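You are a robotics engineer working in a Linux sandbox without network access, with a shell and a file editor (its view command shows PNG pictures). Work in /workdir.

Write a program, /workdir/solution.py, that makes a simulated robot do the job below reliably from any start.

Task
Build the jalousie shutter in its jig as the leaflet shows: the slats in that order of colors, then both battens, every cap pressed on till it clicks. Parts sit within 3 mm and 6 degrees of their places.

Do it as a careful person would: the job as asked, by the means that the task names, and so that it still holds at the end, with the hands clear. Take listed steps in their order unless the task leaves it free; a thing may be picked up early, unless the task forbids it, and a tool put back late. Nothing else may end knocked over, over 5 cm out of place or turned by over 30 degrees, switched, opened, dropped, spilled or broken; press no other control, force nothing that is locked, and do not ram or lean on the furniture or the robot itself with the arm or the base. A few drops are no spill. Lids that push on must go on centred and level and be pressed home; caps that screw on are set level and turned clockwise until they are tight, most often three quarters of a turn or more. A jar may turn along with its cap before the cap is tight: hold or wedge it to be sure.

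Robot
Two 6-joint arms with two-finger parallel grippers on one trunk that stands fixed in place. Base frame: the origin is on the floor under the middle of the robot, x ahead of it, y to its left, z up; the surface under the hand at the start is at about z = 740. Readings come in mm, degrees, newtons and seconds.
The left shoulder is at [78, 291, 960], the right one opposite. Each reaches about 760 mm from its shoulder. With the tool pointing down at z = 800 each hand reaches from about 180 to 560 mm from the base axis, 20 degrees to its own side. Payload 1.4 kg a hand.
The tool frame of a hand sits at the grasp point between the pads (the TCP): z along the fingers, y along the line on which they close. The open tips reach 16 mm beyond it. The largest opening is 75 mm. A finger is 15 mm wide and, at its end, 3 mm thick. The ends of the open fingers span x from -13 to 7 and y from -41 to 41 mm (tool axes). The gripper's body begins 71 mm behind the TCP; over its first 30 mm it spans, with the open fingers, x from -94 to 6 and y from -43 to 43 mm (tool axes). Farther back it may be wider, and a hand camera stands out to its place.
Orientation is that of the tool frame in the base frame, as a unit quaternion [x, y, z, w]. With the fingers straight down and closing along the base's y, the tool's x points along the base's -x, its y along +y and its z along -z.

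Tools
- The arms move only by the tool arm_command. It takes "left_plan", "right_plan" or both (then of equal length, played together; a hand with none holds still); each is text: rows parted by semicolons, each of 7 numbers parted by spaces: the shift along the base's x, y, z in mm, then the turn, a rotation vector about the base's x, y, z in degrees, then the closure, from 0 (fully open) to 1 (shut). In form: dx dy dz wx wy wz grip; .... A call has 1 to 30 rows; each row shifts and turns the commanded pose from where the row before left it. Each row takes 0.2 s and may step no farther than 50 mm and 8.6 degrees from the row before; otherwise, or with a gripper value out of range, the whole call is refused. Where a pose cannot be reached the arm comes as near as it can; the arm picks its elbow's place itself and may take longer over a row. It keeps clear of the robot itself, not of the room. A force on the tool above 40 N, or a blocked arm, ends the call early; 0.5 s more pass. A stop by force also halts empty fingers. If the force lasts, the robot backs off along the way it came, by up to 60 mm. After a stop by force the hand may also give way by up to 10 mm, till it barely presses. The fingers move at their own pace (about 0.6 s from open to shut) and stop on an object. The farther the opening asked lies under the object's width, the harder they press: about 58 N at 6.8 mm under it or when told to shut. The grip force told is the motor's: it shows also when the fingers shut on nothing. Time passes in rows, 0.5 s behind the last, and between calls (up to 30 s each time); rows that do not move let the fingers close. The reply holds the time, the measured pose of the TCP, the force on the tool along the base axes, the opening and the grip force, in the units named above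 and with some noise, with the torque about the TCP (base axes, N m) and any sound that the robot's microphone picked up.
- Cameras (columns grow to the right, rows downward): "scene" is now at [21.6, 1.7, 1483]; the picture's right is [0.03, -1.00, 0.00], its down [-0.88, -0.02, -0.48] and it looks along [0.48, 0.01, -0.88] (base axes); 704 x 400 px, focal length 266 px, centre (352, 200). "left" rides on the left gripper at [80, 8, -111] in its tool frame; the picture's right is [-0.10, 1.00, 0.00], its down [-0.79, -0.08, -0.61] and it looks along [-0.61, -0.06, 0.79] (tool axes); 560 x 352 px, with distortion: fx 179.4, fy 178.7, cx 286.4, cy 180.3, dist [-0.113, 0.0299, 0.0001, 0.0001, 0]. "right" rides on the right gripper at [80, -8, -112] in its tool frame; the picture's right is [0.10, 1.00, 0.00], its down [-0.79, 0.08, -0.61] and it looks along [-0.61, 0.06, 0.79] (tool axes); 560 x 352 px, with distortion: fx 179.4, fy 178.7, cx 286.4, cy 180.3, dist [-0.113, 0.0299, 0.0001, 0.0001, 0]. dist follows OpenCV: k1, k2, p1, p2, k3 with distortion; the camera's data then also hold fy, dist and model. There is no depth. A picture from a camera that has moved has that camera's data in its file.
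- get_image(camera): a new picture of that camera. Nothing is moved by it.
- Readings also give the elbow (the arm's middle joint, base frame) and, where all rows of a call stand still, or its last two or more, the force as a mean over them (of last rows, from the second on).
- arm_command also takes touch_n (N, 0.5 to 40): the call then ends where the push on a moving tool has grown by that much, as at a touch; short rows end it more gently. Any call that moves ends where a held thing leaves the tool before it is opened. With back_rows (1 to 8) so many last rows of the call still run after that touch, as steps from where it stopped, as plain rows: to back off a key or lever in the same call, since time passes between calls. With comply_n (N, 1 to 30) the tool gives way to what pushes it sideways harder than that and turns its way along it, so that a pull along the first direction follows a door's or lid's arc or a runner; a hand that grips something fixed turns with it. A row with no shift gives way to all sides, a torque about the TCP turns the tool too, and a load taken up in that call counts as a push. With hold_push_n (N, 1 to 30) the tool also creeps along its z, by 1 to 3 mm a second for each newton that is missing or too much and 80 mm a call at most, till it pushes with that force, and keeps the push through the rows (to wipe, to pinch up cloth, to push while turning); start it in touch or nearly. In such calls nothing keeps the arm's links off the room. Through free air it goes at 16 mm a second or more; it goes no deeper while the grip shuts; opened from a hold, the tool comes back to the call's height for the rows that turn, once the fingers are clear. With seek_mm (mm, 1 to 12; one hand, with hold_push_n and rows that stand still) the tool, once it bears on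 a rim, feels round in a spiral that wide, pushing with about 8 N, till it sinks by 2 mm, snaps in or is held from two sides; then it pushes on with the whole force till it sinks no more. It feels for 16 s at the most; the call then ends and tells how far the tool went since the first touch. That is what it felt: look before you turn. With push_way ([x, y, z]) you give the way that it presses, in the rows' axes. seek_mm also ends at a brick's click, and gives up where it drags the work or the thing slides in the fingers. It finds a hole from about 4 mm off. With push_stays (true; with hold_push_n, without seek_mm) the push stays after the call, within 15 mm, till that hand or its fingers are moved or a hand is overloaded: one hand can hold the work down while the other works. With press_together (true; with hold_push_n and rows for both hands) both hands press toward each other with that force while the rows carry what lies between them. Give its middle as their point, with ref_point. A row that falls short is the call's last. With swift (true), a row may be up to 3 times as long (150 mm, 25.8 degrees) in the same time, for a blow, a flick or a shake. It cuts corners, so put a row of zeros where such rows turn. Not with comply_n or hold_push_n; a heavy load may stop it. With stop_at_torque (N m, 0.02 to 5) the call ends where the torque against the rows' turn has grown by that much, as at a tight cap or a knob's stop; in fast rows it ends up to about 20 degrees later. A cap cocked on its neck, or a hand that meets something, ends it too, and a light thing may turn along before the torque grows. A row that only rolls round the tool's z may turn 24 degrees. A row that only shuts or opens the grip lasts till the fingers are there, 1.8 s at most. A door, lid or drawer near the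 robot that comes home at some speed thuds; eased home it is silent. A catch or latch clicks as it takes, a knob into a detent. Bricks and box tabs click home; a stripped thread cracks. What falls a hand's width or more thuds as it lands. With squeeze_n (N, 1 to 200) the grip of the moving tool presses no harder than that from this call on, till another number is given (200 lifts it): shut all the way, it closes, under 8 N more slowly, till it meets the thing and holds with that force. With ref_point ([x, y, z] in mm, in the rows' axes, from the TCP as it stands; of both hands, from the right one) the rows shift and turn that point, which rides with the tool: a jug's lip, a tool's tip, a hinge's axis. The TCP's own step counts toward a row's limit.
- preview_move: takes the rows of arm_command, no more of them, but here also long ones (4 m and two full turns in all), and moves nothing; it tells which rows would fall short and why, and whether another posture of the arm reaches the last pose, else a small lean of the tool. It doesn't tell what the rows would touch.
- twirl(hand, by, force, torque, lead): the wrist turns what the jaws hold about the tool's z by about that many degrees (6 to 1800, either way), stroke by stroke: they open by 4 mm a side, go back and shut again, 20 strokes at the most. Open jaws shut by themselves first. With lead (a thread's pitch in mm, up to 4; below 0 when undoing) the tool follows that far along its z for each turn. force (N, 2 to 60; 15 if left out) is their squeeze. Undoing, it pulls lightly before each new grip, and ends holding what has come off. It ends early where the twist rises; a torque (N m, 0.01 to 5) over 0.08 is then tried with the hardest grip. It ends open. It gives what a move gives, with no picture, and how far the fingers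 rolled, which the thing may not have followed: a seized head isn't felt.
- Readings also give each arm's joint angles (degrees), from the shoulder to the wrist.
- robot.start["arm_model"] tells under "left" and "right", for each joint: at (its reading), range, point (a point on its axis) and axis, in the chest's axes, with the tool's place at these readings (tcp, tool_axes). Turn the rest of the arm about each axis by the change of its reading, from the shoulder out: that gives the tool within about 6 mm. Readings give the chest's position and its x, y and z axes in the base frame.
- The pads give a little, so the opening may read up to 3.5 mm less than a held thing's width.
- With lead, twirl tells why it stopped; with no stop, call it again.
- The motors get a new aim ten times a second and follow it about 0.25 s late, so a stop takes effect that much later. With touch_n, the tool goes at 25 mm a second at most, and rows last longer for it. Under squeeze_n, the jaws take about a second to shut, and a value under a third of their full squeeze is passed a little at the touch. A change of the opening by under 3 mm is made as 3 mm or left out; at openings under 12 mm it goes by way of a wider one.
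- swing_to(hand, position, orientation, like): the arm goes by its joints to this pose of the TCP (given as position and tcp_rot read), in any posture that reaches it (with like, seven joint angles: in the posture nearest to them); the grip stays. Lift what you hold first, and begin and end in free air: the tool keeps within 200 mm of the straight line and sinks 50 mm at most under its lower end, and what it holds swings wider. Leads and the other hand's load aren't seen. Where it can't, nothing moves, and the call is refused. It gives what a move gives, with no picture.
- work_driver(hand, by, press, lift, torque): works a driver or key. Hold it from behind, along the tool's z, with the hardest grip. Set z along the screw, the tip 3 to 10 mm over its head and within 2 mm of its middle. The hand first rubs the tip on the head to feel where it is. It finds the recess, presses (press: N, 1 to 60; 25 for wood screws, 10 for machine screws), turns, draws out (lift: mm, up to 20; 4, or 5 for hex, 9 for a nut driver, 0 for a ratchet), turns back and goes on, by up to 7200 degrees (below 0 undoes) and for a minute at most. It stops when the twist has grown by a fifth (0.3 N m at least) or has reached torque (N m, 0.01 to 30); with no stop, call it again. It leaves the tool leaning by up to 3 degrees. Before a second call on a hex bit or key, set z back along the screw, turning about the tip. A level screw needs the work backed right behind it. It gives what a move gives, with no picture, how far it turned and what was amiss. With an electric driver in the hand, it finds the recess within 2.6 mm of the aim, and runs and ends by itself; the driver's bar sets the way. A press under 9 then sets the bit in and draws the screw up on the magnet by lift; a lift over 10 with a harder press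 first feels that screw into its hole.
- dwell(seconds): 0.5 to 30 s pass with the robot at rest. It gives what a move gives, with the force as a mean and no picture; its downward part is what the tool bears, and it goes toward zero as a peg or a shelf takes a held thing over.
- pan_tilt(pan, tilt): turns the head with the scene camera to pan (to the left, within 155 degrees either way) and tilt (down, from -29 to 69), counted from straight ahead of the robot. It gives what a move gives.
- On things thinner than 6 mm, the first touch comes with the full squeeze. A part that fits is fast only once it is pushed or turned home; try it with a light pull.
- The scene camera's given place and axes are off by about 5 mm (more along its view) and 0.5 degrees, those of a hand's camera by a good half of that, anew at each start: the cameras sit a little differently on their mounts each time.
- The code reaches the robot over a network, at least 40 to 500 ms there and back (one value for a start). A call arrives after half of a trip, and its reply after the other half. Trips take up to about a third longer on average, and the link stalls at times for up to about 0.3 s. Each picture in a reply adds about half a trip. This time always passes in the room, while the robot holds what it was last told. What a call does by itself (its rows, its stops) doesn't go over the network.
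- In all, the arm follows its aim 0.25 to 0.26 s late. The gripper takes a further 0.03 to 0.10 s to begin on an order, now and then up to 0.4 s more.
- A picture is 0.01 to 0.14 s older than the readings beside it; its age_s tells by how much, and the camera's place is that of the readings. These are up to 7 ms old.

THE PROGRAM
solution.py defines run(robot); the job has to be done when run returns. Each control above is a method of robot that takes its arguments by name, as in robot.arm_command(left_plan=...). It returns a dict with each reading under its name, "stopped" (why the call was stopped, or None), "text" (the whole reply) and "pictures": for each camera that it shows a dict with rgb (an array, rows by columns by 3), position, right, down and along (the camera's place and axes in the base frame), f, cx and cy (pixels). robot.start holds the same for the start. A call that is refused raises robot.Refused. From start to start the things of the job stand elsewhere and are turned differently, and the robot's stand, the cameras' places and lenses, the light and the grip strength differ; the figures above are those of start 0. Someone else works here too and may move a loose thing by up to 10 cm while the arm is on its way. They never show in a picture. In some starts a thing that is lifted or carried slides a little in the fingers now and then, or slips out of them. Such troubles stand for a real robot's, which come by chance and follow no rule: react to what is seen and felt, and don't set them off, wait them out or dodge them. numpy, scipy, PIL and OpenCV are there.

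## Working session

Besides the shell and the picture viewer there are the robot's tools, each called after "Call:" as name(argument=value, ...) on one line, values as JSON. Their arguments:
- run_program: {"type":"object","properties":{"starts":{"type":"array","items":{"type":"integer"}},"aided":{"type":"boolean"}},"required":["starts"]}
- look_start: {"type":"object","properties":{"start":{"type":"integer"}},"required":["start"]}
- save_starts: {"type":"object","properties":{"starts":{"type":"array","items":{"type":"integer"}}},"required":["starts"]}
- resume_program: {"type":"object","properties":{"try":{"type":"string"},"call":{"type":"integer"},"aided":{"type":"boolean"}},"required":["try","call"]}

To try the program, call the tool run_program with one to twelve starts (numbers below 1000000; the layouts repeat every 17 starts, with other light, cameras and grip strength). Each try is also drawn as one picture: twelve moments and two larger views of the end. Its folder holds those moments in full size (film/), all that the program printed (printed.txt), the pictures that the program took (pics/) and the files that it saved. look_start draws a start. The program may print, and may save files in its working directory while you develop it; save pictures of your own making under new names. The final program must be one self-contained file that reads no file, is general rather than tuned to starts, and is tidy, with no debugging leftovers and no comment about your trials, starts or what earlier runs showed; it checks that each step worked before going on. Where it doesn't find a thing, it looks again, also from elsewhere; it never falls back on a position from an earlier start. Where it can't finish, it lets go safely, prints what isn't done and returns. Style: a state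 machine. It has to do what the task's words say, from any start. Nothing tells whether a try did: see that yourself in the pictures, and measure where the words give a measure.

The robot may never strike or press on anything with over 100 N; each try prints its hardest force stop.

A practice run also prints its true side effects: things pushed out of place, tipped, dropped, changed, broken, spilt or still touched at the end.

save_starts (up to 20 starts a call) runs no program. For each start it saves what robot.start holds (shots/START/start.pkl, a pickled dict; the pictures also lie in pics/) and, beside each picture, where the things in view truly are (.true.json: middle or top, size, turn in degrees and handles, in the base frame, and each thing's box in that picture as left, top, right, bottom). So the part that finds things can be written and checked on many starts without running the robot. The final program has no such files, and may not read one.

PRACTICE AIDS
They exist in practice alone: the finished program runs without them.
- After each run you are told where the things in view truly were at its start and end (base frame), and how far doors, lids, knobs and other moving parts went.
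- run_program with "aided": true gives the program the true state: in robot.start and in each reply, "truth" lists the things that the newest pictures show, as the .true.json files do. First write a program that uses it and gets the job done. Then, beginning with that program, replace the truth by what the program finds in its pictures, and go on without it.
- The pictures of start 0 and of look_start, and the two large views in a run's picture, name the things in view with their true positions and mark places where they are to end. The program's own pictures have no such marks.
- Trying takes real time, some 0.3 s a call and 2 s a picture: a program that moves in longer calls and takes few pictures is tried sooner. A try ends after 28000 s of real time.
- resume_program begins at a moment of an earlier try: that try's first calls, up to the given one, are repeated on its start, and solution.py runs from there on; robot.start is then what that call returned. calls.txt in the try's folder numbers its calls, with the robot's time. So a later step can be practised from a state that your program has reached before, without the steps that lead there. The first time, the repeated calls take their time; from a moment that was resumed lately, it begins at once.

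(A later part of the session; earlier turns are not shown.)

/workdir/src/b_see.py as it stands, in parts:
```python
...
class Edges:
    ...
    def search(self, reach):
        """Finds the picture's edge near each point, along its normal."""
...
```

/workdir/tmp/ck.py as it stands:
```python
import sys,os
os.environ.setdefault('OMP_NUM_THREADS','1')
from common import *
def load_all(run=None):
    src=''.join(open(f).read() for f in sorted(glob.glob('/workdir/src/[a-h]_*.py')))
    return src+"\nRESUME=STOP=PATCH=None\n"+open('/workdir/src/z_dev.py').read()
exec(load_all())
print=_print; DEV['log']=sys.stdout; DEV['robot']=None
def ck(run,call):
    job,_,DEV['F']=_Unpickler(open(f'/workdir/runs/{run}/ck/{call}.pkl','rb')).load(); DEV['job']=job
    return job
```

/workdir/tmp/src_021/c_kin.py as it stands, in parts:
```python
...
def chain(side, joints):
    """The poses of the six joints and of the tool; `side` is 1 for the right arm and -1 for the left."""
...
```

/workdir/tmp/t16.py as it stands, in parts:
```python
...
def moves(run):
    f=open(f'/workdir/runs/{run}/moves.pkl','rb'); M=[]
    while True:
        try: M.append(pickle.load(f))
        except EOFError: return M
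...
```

```bash
cd /workdir; grep "out of reach" runs/023_start10/dev.txt | head -3 | cut -c1-900; for r in runs/019_* runs/021_* runs/023_*; do echo -n "$r $(grep -c 'out of reach' $r/dev.txt); "; done; echo; grep -h "out of reach" runs/019_*/dev.txt runs/021_*/dev.txt | sed 's/.*out of reach/out of reach/' | cut -c1-330 | head -8; cd tmp; cat > t51.py <<'E'
import sys,pickle
exec(open('ck.py').read())
run,a,b=sys.argv[1],int(sys.argv[2]),int(sys.argv[3])
with open(f'/workdir/runs/{run}/moves.pkl','rb') as f:
    while True:
        try: m=pickle.load(f)
        except EOFError: break
        if a<=m['call']<=b: print(m['call'],m['name'],m['state'],'order',m['orders'][-1].round(1),'joints',m['joints'].round(1),'read',m['read'], chain(-1,m['joints'])[6][:3,3].round())
E
python3 t51.py 023_start10 572 586
```

```text
[580 1535s/1764s]       call arm_command left 17  F [0.6, 0.2, 1.8] w 74.6  ["left hand out of reach, approached as far as the arm can: row 1 (row 1: the arm would meet the robot's body; short by 4.0 mm and 4.0 degrees)", 'stops so far: 1, the hardest at 47 N']
[582 1536s/1766s]       call arm_command left 7  F [-1.4, 5.6, 1.4] w 30.4  ["left hand out of reach, approached as far as the arm can: row 1 (row 1: the arm would meet the robot's body; short by 19.0 mm and 1.0 degrees)", 'stops so far: 1, the hardest at 47 N']
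[601 1584s/1803s]       call arm_command left 16  F [-4.7, 10.6, -0.6] w 74.9  ['left hand out of reach, approached as far as the arm can: row 8 (row 8: joint 6 at its end (1 is at the shoulder); short by 23.0 mm and 6.0 degrees)', 'stops so far: 1, the hardest at 47 N']
runs/019_start1 1; runs/019_start2 1; runs/019_start3 0; runs/019_start4 0; runs/019_start5 0; runs/019_start6 0; runs/019_start7 0; runs/019_start9 0; runs/021_start0 1; runs/021_start10 0; runs/021_start11 1; runs/021_start13 0; runs/021_start14 0; runs/021_start15 0; runs/021_start16 0; runs/021_start8 1; runs/023_start10 3; 
out of reach, approached as far as the arm can: row 23 (row 23: the arm would meet the other arm; short by 4.0 mm and 1.0 degrees)']
out of reach, approached as far as the arm can: row 21 (row 21: the arm would meet the other arm; short by 8.0 mm and 2.0 degrees)']
out of reach, approached as far as the arm can: row 23 (row 23: the arm would meet the other arm; short by 5.0 mm and 1.0 degrees)']
out of reach, approached as far as the arm can: row 20 (row 20: the arm would meet the other arm; short by 10.0 mm and 2.0 degrees)']
out of reach, approached as far as the arm can: row 18 (row 18: the arm would meet the other arm; short by 4.0 mm and 1.0 degrees)']
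572 left set_down order [ 42.8  38.3 115.3 -15.7  49.1 -37.6] joints [ 42.9  38.8 115.  -16.   50.  -37.2] read [ 42.9  38.8   0.  115.  -16.   49.9 -37.3] [344. -82. 787.]
574 left survey order [-44.7   1.2  97.6  61.4  90.4   1.8] joints [-44.6   1.1  98.   60.9  90.    1.4] read [-44.6   1.1   0.   98.1  60.8  90.    1.4] [ 287.  522. 1003.]
576 left examine order [42.  35.1 96.3 26.3 87.3 23.6] joints [42.  34.7 96.4 26.9 87.7 23.1] read [42.  34.7  0.  96.4 26.9 87.7 23.1] [376. -16. 824.]
578 left examine order [ 71.1  42.4  94.3  14.8 137.6  99.5] joints [ 70.3  41.8  94.2  15.8 135.5  96.9] read [ 70.3  41.8   0.   94.3  15.8 135.6  96.9] [ 317. -159.  829.]
580 left pick order [ 58.7  38.   92.6  19.4 104.5  30.9] joints [ 70.4  41.9  94.2  16.  135.6  97. ] read [ 70.3  41.9   0.   94.3  15.8 135.6  96.9] [ 317. -158.  829.]
582 left pick order [ 59.5  41.   94.1  14.4 104.5  32.5] joints [ 70.3  41.9  94.1  15.9 135.5  96.9] read [ 70.3  41.8   0.   94.3  15.8 135.6  96.9] [ 318. -158.  829.]
583 left pick order [ 59.5  42.4  94.7  12.4 104.5  32.5] joints [ 70.4  43.4  94.5  14.  136.8  97.7] read [ 70.4  43.3   0.   94.7  13.7 136.7  97.6] [ 320. -158.  819.]
584 left pick order [ 58.5  41.5  94.9  11.5 103.5  31.5] joints [ 69.5  42.   96.1  11.2 136.4  95.7] read [ 69.5  42.    0.   96.1  11.3 136.3  95.6] [ 327. -156.  827.]
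585 left pick order [ 58.   41.6  94.4  12.2 102.8  30.8] joints [ 68.9  41.8  96.2  11.1 135.6  94.6] read [ 68.9  41.8   0.   96.1  11.3 135.6  94.6] [ 330. -154.  827.]
586 left pick order [ 57.4  41.7  93.8  12.8 102.2  30.1] joints [ 68.2  41.3  96.4  10.7 134.8  93.5] read [ 68.2  41.3   0.   96.4  10.7 134.8  93.6] [ 334. -153.  828.]
```

```bash
cd /workdir/tmp; cat > t52.py <<'E'
import sys,pickle,re,glob
exec(open('ck.py').read())
for d in sorted(glob.glob('/workdir/runs/0[12]*_start*')):
    if not os.path.exists(d+'/dev.txt') or not os.path.exists(d+'/moves.pkl'): continue
    ev=[(int(l[1:].split()[0]),l) for l in open(d+'/dev.txt') if 'out of reach' in l]
    if not ev: continue
    M=[]
    with open(d+'/moves.pkl','rb') as f:
        while True:
            try: M.append(pickle.load(f))
            except EOFError: break
    for c,l in ev[:3]:
        i=next((i for i,m in enumerate(M) if m['call']>=c),None)
        if i is None: continue
        m=M[i]; nxt=next((x for x in M[i+1:] if x['name']==m['name']),m)
        oth=next((x['joints'] for x in M[i::-1] if x['name']!=m['name']),None)
        print(d[14:],c,m['name'],m['state'],re.search(r'left (\d+)|right (\d+)',l)[0],re.search(r'\(row.*degrees\)',l)[0][:90])
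        print('     q',m['joints'].round(),'order-q',(m['orders'][-1]-m['joints']).round(1),'next',(nxt['orders'][-1]-nxt['joints']).round(1),'other',None if oth is None else oth.round())
E
python3 t52.py | cut -c1-230
```

```text
019_start1 161 right present right 27 (row 23: the arm would meet the other arm; short by 4.0 mm and 1.0 degrees)
     q [ 15.  58.  49.  21.  39. -30.] order-q [ 0.4  0.8 -0.9 -0.3 -1.1 -0.9] next [ 0.  -1.5  1.9 -0.4 -0.3  0.3] other [ 31.  57.  57.  52. 132.  11.]
019_start2 218 right present right 27 (row 21: the arm would meet the other arm; short by 8.0 mm and 2.0 degrees)
     q [  8.  46.  90. -23.  38. -30.] order-q [ 1.6  2.  -0.9 -3.5 -2.5 -1.7] next [ 0.9 -6.2  7.2 -2.8 -2.1 -1.3] other [ 39.  60.  54.  47. 140.  14.]
021_start0 164 right present right 28 (row 23: the arm would meet the other arm; short by 5.0 mm and 1.0 degrees)
     q [  7.  42.  90. -15.  36. -39.] order-q [ 0.7  0.8  0.1 -2.1 -1.9 -1.4] next [ 0.5 -2.8  3.  -0.8 -0.5 -0.4] other [ 42.  59.  57.  39. 141.  18.]
021_start11 121 right present right 25 (row 20: the arm would meet the other arm; short by 10.0 mm and 2.0 degrees)
     q [ 13.  46.  74.  10.  52. -33.] order-q [ 1.4  0.8  0.2 -2.2 -1.2 -1. ] next [ 1.2 -3.7  4.3 -1.  -0.7  0.1] other [ 35.  57.  57.  48. 136.  15.]
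021_start8 212 right present right 23 (row 18: the arm would meet the other arm; short by 4.0 mm and 1.0 degrees)
     q [  4.  22. 113. -14.  53. -14.] order-q [ 1.1  0.5  0.  -1.1 -0.9 -0.2] next [ 1.1 -0.2 -0.  -0.4 -0.6  0. ] other [ 42.  66.  41.  60. 140.  24.]
023_start10 580 left pick left 17 (row 1: the arm would meet the robot's body; short by 4.0 mm and 4.0 degrees)
     q [ 70.  42.  94.  16. 136.  97.] order-q [-11.6  -3.9  -1.6   3.4 -31.1 -66. ] next [-10.8  -0.9  -0.1  -1.5 -31.  -64.4] other None
023_start10 582 left pick left 7 (row 1: the arm would meet the robot's body; short by 19.0 mm and 1.0 degrees)
     q [ 70.  42.  94.  16. 136.  97.] order-q [-10.8  -0.9  -0.1  -1.5 -31.  -64.4] next [-10.9  -1.    0.2  -1.6 -32.2 -65.2] other None
023_start10 601 left examine left 16 (row 8: joint 6 at its end (1 is at the shoulder); short by 23.0 mm and 6.0 degrees)
     q [ 60.  55.  55.  61. 137. 116.] order-q [ -1.3   0.9   5.1 -18.6 -12.  -52.4] next [  5.8   5.  -10.4  23.4  -1.  -55.7] other None
```

```bash
cd /workdir; ls; wc -l src/*.py; cat src/c_kin.py
```

```text
build.py
dev.txt
ev.sh
kin0.py
lg.sh
mont.py
ovz.py
pics
runs
shots
solution.py
src
start0
tmp
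zoom.py
   292 src/a_geo.py
   279 src/b_see.py
    67 src/base0.py
   381 src/c_kin.py
   159 src/d_survey.py
   469 src/e_plan.py
   681 src/f_job.py
   165 src/z_dev.py
  2493 total


# ---------------------------------------------------------------- the arm's shape

UPPER_ARM, FOREARM, WRIST_LINK, ELBOW_BEND = 264.0, 252.24, 74.0, 13.76
TOOL_OFFSET = np.array([44.0, 0.0, 166.3])
JOINT_RANGE = np.array([[-148, 173], [-88, 118], [0, 160], [-88, 88], [10, 170], [-118, 118]], float)
STRAIGHTEST_ELBOW, LONGEST_SPAN = 20.0, 515.0
FULL_OPENING = 75.0


def shoulder(side):
    return np.array([60.0, -300.0 * side, 960.0])


def chain(side, joints):
    """The poses of the six joints and of the tool; `side` is 1 for the right arm and -1 for the left."""
    q = np.moveaxis(joints, -1, 0)
    steps = [shift(*shoulder(side)) @ turn(Z, side * q[0]),
             shift(20.0) @ turn(Y, q[1]),
             shift(z=UPPER_ARM) @ turn(Y, q[2] - ELBOW_BEND),
             shift(z=FOREARM) @ turn(Y, q[3] + ELBOW_BEND - 90),
             shift(WRIST_LINK) @ turn(Z, side * (90 - q[4])),
             turn(X, side * q[5]),
             turn(Y, 90.0) @ shift(*TOOL_OFFSET)]
    return np.stack(list(itertools.accumulate(steps, np.matmul)), -3)


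def joint_axes(side, frames):
    return np.stack([frames[..., k, :3, axis] * sign for k, (axis, sign) in
                     enumerate([(Z, side), (Y, 1), (Y, 1), (Y, 1), (Z, -side), (X, side)])], -2)


def jacobian(side, joints):
    """The tool's shift and turn for a degree of each joint."""
    frames = chain(side, joints)
    axes = joint_axes(side, frames)
    shifts = np.cross(axes, frames[..., 6:, :3, 3] - frames[..., :6, :3, 3]) * np.radians(1)
    return np.swapaxes(np.concatenate([shifts, axes], -1), -1, -2)


def solve_joints(side, pose):
    """The joint angles for a pose of the tool, and the distance from shoulder to wrist."""
    wrist = pose[..., :3, 3] - pose[..., :3, :3] @ TOOL_OFFSET - shoulder(side)
    yaw = np.degrees(np.arctan2(wrist[..., Y], wrist[..., X]))
    hand = turn(Z, -yaw) @ pose @ turn(Y, -90.0)
    pitch = np.arctan2(-hand[..., Z, X], hand[..., X, X])
    out = np.hypot(wrist[..., X], wrist[..., Y]) - WRIST_LINK * np.cos(pitch) - 20.0
    up = wrist[..., Z] + WRIST_LINK * np.sin(pitch)
    span = np.hypot(out, up)
    bend = np.arccos(np.clip((span ** 2 - UPPER_ARM ** 2 - FOREARM ** 2) / (2 * UPPER_ARM * FOREARM), -1, 1))
    lift = np.degrees(np.arctan2(out, up) - np.arctan2(FOREARM * np.sin(bend), UPPER_ARM + FOREARM * np.cos(bend)))
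    elbow = np.degrees(bend) + ELBOW_BEND
    swivel = np.degrees(np.arcsin(np.clip(hand[..., Y, X], -1, 1)))
    roll = np.degrees(np.arctan2(-hand[..., Y, Z], hand[..., Y, Y]))
    return np.stack([side * yaw, lift, elbow, np.degrees(pitch) - lift - elbow + 90,
                     90 - side * swivel, side * roll], -1), span


def gravity_load(side, joints):
    """Roughly the torque, in N m, that the arm's own weight puts on each joint."""
    frames = chain(side, joints)
    places = frames[..., :3, 3]
    centres = np.stack([(places[..., 1, :] + places[..., 2, :]) / 2, (places[..., 2, :] + places[..., 3, :]) / 2,
                        places[..., 4, :], carry(frames[..., 6, :, :], np.array([[-35.0, 0, -100]]))[..., 0, :]], -2)
    weights = np.array([15.0, 10.0, 7.0, 8.0]) * (np.array([1, 2, 3, 5]) >= np.arange(6)[:, None])
    levers = weights @ centres - weights.sum(1)[:, None] * places[..., :6, :]
    return (np.cross(levers, (0, 0, -0.001)) * joint_axes(side, frames)).sum(-1)


def finger(side):
    """The tip, the shank and the root of a shut finger, in the tool's axes."""
    end, waist = grid((-3, 6), (0, 3.5 * side), (16,)), grid((-20, 6), (0, 6.5 * side), (-6,))
    root = grid((-62, 6), (side, 26 * side), (-58,))
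    return [Solid(np.vstack([end, waist])), Solid(np.vstack([waist, root])), box((-90, 6), (0, 26 * side), (-71, -58))]


def skin(solids, spacings, margins):
    """Rows of a point on these solids and the distance that it has to keep from things."""
    clouds = [solid.skin(spacing) for solid, spacing in zip(solids, spacings)]
    return np.vstack([np.c_[cloud, np.full(len(cloud), margin)] for cloud, margin in zip(clouds, margins)])


MOUNTS = {side: shift(80.0, -7.9 * side, -111.5) @ turn(Z, 90 - 5.6 * side) @ turn(X, -37.75) for side in (1, -1)}
FINGERS = {side: finger(side) for side in (1, -1)}
PALM = [box((-94, 6), (-45, 45), (-101, -63)), lathe([(33, -101), (33, -195)], x=-44.0, facets=8)]
CAMERA = {side: [Solid(carry(MOUNTS[side], grid((-11, 11), (-11, 11), (-22, 0)))),
                 Solid(np.vstack([centre + grid(*[(-4, 4)] * 3) for centre in ((-15, 0, -140), (84, -8 * side, -126))]))]
          for side in (1, -1)}
LINKS = {1: box((-40, 40), (-40, 40), (-30, UPPER_ARM + 30)), 2: box((-60, 35), (-38, 38), (-30, FOREARM + 25)),
         3: box((-30, WRIST_LINK + 30), (-38, 38), (-35, 60))}
FINGER_SKIN = skin(FINGERS[1], (7, 16, 35), (0.0, 1.5, 5.0))
PALM_SKIN = {side: skin(PALM + CAMERA[side], (35, 40, 14, 20), (6.0, 10.0, 1.5, 3.0)) for side in (1, -1)}
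LINK_SKIN = {joint: skin([solid], (55,), (10.0,)) for joint, solid in LINKS.items()}


class Jaws(Thing):
    """The outline of the wide open gripper, as the camera on it sees it."""

    def __init__(self, side):
        super().__init__([], np.eye(4), 'black')
        jaw = np.array([((6.5, 40.35, 11.6), (6.5, 42.5, -0.55), (0, -1, 0)),
                        ((6.5, 43.45, -9.3), (6.5, 50.15, -25.7), (0, -1, 0)),
                        ((-12.9, 37.15, 5.3), (-35.1, 38.35, -19.4), (0, 1, 0))])
        palm = np.array([((5.7, 9, -63.6), (5.7, 24, -63.6), (0, 0, -1)), ((5.7, -3, -71.4), (5.7, -13, -71.3), (0, 0, -1))])
        lines = np.vstack([jaw, jaw * (1, -1, 1), palm * (1, -side, 1)])
        self.marks = np.array([(point, unit(b - a), inward) for a, b, inward in lines for point in np.linspace(a, b, 10)])

    def edges(self, eye):
        return self.marks


# ---------------------------------------------------------------- the arm's errors

class Calibration:
    """A Kalman filter for where the links truly are, given what the motors read."""
    BASE, OFFSET, SAG, PLAY, TOOL, PASSING = range(6)
    SPREAD = np.array([(10, 10, 3, 0.4, 0.6, 0.8), (1.5,) * 6, (0.001, 0.05, 0.05, 0.5, 0.5, 0.5), (0.06,) * 6,
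                       (2, 2, 2, 0.6, 0.6, 0.6), (0.15, 0.06, 0.06, 0.12, 0.1, 0.1)])

    def __init__(self, side):
        self.side, self.mount = side, MOUNTS[side]
        self.state = np.zeros((6, 6))
        self.state[self.PLAY] = 0.15, 0.07, 0.03, 0.05, 0.08, 0.05
        self.covariance = np.diag(self.SPREAD.ravel() ** 2)

    def error(self, joints, sense):
        """By how much the links differ from the motors, which last turned in the given sense."""
        state = self.state
        return (state[self.OFFSET] + state[self.SAG] * gravity_load(self.side, joints)
                - state[self.PLAY] * sense + state[self.PASSING])

    def ends(self):
        """The corrections at the arm's base and at its tool."""
        middle = shift(550.0, 0.0, TABLE)
        return moved(middle, self.state[self.BASE]) @ inverse(middle), moved(np.eye(4), self.state[self.TOOL])

    def frames(self, angles):
        base, tool = self.ends()
        frames = base @ chain(self.side, angles)
        frames[..., 6, :, :] = frames[..., 6, :, :] @ tool
        return frames

    def solve(self, poses):
        """The links' angles for poses of the tool, and how many degrees or mm these leave to the limits."""
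        base, tool = self.ends()
        angles, span = solve_joints(self.side, inverse(base) @ poses @ inverse(tool))
        joints = angles - self.state[self.OFFSET]
        slack = np.minimum(joints - JOINT_RANGE[:, 0], JOINT_RANGE[:, 1] - joints).min(-1)
        return angles, np.minimum(slack, LONGEST_SPAN - span)

    def camera(self, joints, sense):
        return self.frames(joints + self.error(joints, sense))[6] @ self.mount

    def slopes(self, joints, sense):
        """How the camera's pose changes with each number of the state."""
        state, camera, columns = self.state, self.camera(joints, sense), []
        for change in np.eye(36).reshape(36, 6, 6) * 0.01:
            self.state = state + change
            columns.append(difference(camera, self.camera(joints, sense)) * 100)
        self.state = state
        return np.array(columns).T

    def travel(self, degrees):
        """Lets the errors that pass with each move fade."""
        keep = np.ones((6, 6))
        keep[self.PASSING] = np.exp(-(degrees + degrees.mean()) / 12)
        self.state = self.state * keep
        keep = keep.ravel()
        self.covariance = self.covariance * np.outer(keep, keep) + np.diag(self.SPREAD.ravel() ** 2 * (1 - keep ** 2))

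    def doubt(self, joints, sense):
        slopes = self.slopes(joints, sense)
        return slopes @ self.covariance @ slopes.T

    def learn(self, joints, sense, fit):
        start, prior = self.state, inverse(self.covariance)
        for _ in range(2):
            slopes = self.slopes(joints, sense)
            miss = difference(self.camera(joints, sense), fit.pose) + slopes @ (self.state - start).ravel()
            self.covariance = inverse(prior + slopes.T @ fit.information @ slopes)
            self.state = start + (self.covariance @ slopes.T @ (fit.information @ miss + fit.pull)).reshape(6, 6)

    def find_mount(self, lens, pictures):
        """Finds where the camera sits on the hand; in the brightest of several pictures only the gripper is dark."""
        view = View(lens, MOUNTS[self.side], [], np.max(pictures, 0))
        fit = best_fit(view, [(view, Jaws(self.side))], [], spread(view, (3, 3, 3, 0.3, 0.3, 0.3)), 0.93, 20)
        if fit.share < 0.7:
            raise Trouble('the fingers are not seen clearly')
        self.mount = view.pose


# ---------------------------------------------------------------- moving an arm

class Trouble(Exception):
    """A step did not work out."""


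class Link:
    """The robot, its latest readings, and whether it has heard something click."""

    def __init__(self, robot):
        self.robot, self.readings, self.clicked = robot, robot.start, False

    def ask(self, control, **arguments):
        try:
            reply = getattr(self.robot, control)(**arguments)
        except self.robot.Refused as refusal:
            raise Trouble(f'{control} was refused: {refusal}') from refusal
        self.clicked |= bool(re.search('heard:.*(snap|click)', reply['text']))
        return reply

    def call(self, control, **arguments):
        self.readings = self.ask(control, **arguments)
        return self.readings

    def picture(self, camera):
        return self.ask('get_image', camera=camera)['pictures'][camera]


class Arm:
    """Leads the links along paths, making up for the joints' friction, play and softness."""
    STIFFNESS = np.radians([400.0, 400.0, 400.0, 18.0, 18.0, 18.0])

    def __init__(self, link, name):
        self.link, self.name, self.side = link, name, 1 if name == 'right' else -1
        self.calibration, self.lens = Calibration(self.side), Lens(link.readings['pictures'][name])
        self.friction, self.bias, self.sense = np.array([0.12, 0.42, 0.35, 0.8, 0.55, 0.52]), np.zeros(6), np.ones(6)
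        self.opening, self.part, self.grip, self.width = FULL_OPENING, None, None, 0.0
        self.order = self.joints = self.aim = self.turning_point = self.haven = self.adrift = None
        self.restart()

    def reading(self, name):
        return np.array(self.link.readings[f'{self.name}_{name}'])

    def read_pose(self):
        pose = shift(*self.reading('position'))
        pose[:3, :3] = Rotation.from_quat(self.reading('tcp_rot')).as_matrix()
        return pose

    def restart(self):
        """Goes on from the measured pose, where the robot's own aim is not known."""
        self.order, self.adrift = self.read_pose(), True
        self.joints = solve_joints(self.side, self.order)[0]
        self.aim = self.turning_point = self.angles()

    def take_aim(self):
        """Tells the robot its aim outright; later rows then count from a known pose."""
        quaternion = Rotation.from_matrix(self.order[:3, :3]).as_quat()
        self.link.call('swing_to', hand=self.name, position=self.order[:3, 3].tolist(), orientation=quaternion.tolist())
        self.adrift = False

    def angles(self):
        return self.joints + self.calibration.error(self.joints, self.sense)

    def tool(self):
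        return self.calibration.frames(self.angles())[6]

    def lag(self, way):
        """How far the tool has stayed behind its aim."""
        return (self.calibration.frames(self.aim)[6] - self.tool())[:3, 3] @ way

    def holds(self):
        return self.part is not None and self.reading('grip_width') > self.width - 5

    def learn(self, fit):
        """Corrects the calibration by a fit of the camera's pose."""
        before = self.angles()
        self.calibration.learn(self.joints, self.sense, fit)
        change = self.angles() - before
        self.aim, self.turning_point = self.aim + change, self.turning_point + change
        self.carry_part()

    def hand(self, tool, opening):
        fingers = [Thing(FINGERS[side], tool @ shift(y=side * opening / 2)) for side in (1, -1)]
        return fingers + [Thing(PALM, tool), Thing(CAMERA[self.side], tool)]

    def body(self, angles=None, opening=None):
        """The arm as things: two fingers, the palm, the camera and the links."""
        frames = self.calibration.frames(self.angles() if angles is None else angles)
        return (self.hand(frames[6], self.reading('grip_width') if opening is None else opening)
                + [Thing([solid], frames[joint]) for joint, solid in LINKS.items()])

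    def skin(self, tools, openings):
        """Points on the hand at each of these poses and openings, and the distance that each has to keep."""
        jaw = FINGER_SKIN[:, :3] + np.multiply.outer(openings, (0, 0.5, 0))[..., None, :]
        palm = PALM_SKIN[self.side]
        points = [carry(tools, jaw), carry(tools, jaw * (1, -1, 1)), carry(tools, palm[:, :3])]
        return np.concatenate(points, -2), np.r_[FINGER_SKIN[:, 3], FINGER_SKIN[:, 3], palm[:, 3]]

    def send(self, orders):
        """Plays poses in the robot's own reckoning, which counts in tenths."""
        rows = []
        for order in orders:
            length, angle = gap(self.order, order)
            for pieces in range(int(max(length / 48, angle / 8.3)) + 1, 0, -1):
                step = (difference(self.order, order) / pieces).round(1)
                rows.append(' '.join(f'{value:.1f}' for value in step) + f' {1 - self.opening / FULL_OPENING:.2f}')
                self.order = moved(self.order, step)
        for first in range(0, len(rows), 30):
            reply = self.link.call('arm_command', **{f'{self.name}_plan': ';'.join(rows[first:first + 30])})
            if reply['stopped']:
                self.restart()
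                self.carry_part()
                raise Trouble(reply['stopped'])
        self.joints = solve_joints(self.side, self.read_pose())[0]
        self.carry_part()
        if self.part and not self.holds():
            raise Trouble('the part has left the fingers')

    def carry_part(self):
        if self.part:
            self.part.pose = self.tool() @ inverse(self.grip)

    def follow(self, path, rest=2, push=(0.0, 0.0, 0.0)):
        """Leads the links through a path of angles, a row for each, bearing down with `push` newtons."""
        orders = []
        for angles in path:
            ahead = (angles - self.turning_point) * self.sense
            self.sense = np.where(ahead < -0.08, -self.sense, self.sense)
            self.turning_point = np.where((ahead > 0) | (ahead < -0.08), angles, self.turning_point)
            self.calibration.travel(np.abs(angles - self.aim))
            self.aim, joints = angles, angles - self.calibration.error(angles, self.sense)
            load = jacobian(self.side, angles)[:3].T @ push / np.radians(1000) / self.STIFFNESS
            order = joints + self.friction * self.sense + self.bias + load
            order[2] = max(order[2], STRAIGHTEST_ELBOW)
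            orders.append(chain(self.side, order)[6])
        self.send(orders + orders[-1:] * rest)

    def steps(self, start, goal, pace):
        """Angles that lead straight to the goal, at about `pace` mm a row."""
        tools = self.calibration.frames(np.linspace(start, goal, 6))[:, 6]
        shifts, turns = gap(tools[:-1], tools[1:])
        count = int(max(shifts.max(), turns.max() * 5.5) * 5 / pace) + 1
        return list(np.linspace(start, goal, count + 1)[1:])

    def sweep_through(self, waypoints):
        """Moves briskly through waypoints in free air and eases into the last, its haven for close work."""
        if self.adrift:
            self.take_aim()
        path, self.haven = [self.aim], None
        for waypoint in waypoints:
            path += self.steps(path[-1], waypoint, 36)
        self.follow(path[1:-1] + [path[-1] + (path[-2] - path[-1]) * share for share in (0.4, 0.15, 0.05, 0)], rest=3)
        self.haven = self.calibration.frames(self.aim)[6]

    def line(self, pose, pace):
        """Moves the tool on a straight line, at `pace` mm a row."""
        start = self.calibration.frames(self.aim)[6]
        step = difference(start, pose)
        count = int(max(norm(step[:3]), norm(step[3:]) * 3) / pace) + 1
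        angles, slack = self.calibration.solve(np.array([moved(start, step * (k + 1) / count) for k in range(count)]))
        if slack.min() < -1:
            raise Trouble(f'the {self.name} arm cannot follow a line')
        self.follow(angles)

    def settle(self, pose, way, tolerance=1.2):
        """Comes slowly to a pose along a way, so that every joint's friction and play are taken up."""
        for attempt in range(5):
            (back, goal), slack = self.calibration.solve(np.array([shift(*-6 * way) @ pose, pose]))
            if slack.min() < -1:
                raise Trouble(f'the {self.name} arm cannot reach its pose')
            lead = np.where(np.abs(goal - back) > 0.1, goal - back, 0.1 * self.sense)
            back = goal - np.sign(lead) * np.maximum(np.abs(lead), 0.35)
            self.follow(self.steps(self.aim, back, 8) + list(np.linspace(back, goal, 5)), rest=1)
            lag = np.clip(self.aim - self.angles(), -1.5, 1.5) * (0.7 if attempt == 0 else 0.45)
            self.bias, self.friction = self.bias + 0.85 * lag, np.clip(self.friction + 0.15 * lag * self.sense, 0.03, 2)
            miss = difference(pose, self.tool())
            if max(norm(np.cross(miss[:3], way)), abs(miss[:3] @ way) / 2, norm(miss[3:]) * 1.3) < tolerance:
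                return

    def set_jaws(self, opening):
        self.opening = float(np.clip(opening, 0, FULL_OPENING))
        self.send([self.order] * 4)
        return float(self.reading('grip_width'))

    def snap(self):
        """Takes a picture; its camera's data tell where the motors have come to rest."""
        picture = self.link.picture(self.name)
        self.joints = solve_joints(self.side, camera_pose(picture) @ inverse(MOUNTS[self.side]))[0]
        return picture['rgb']
```

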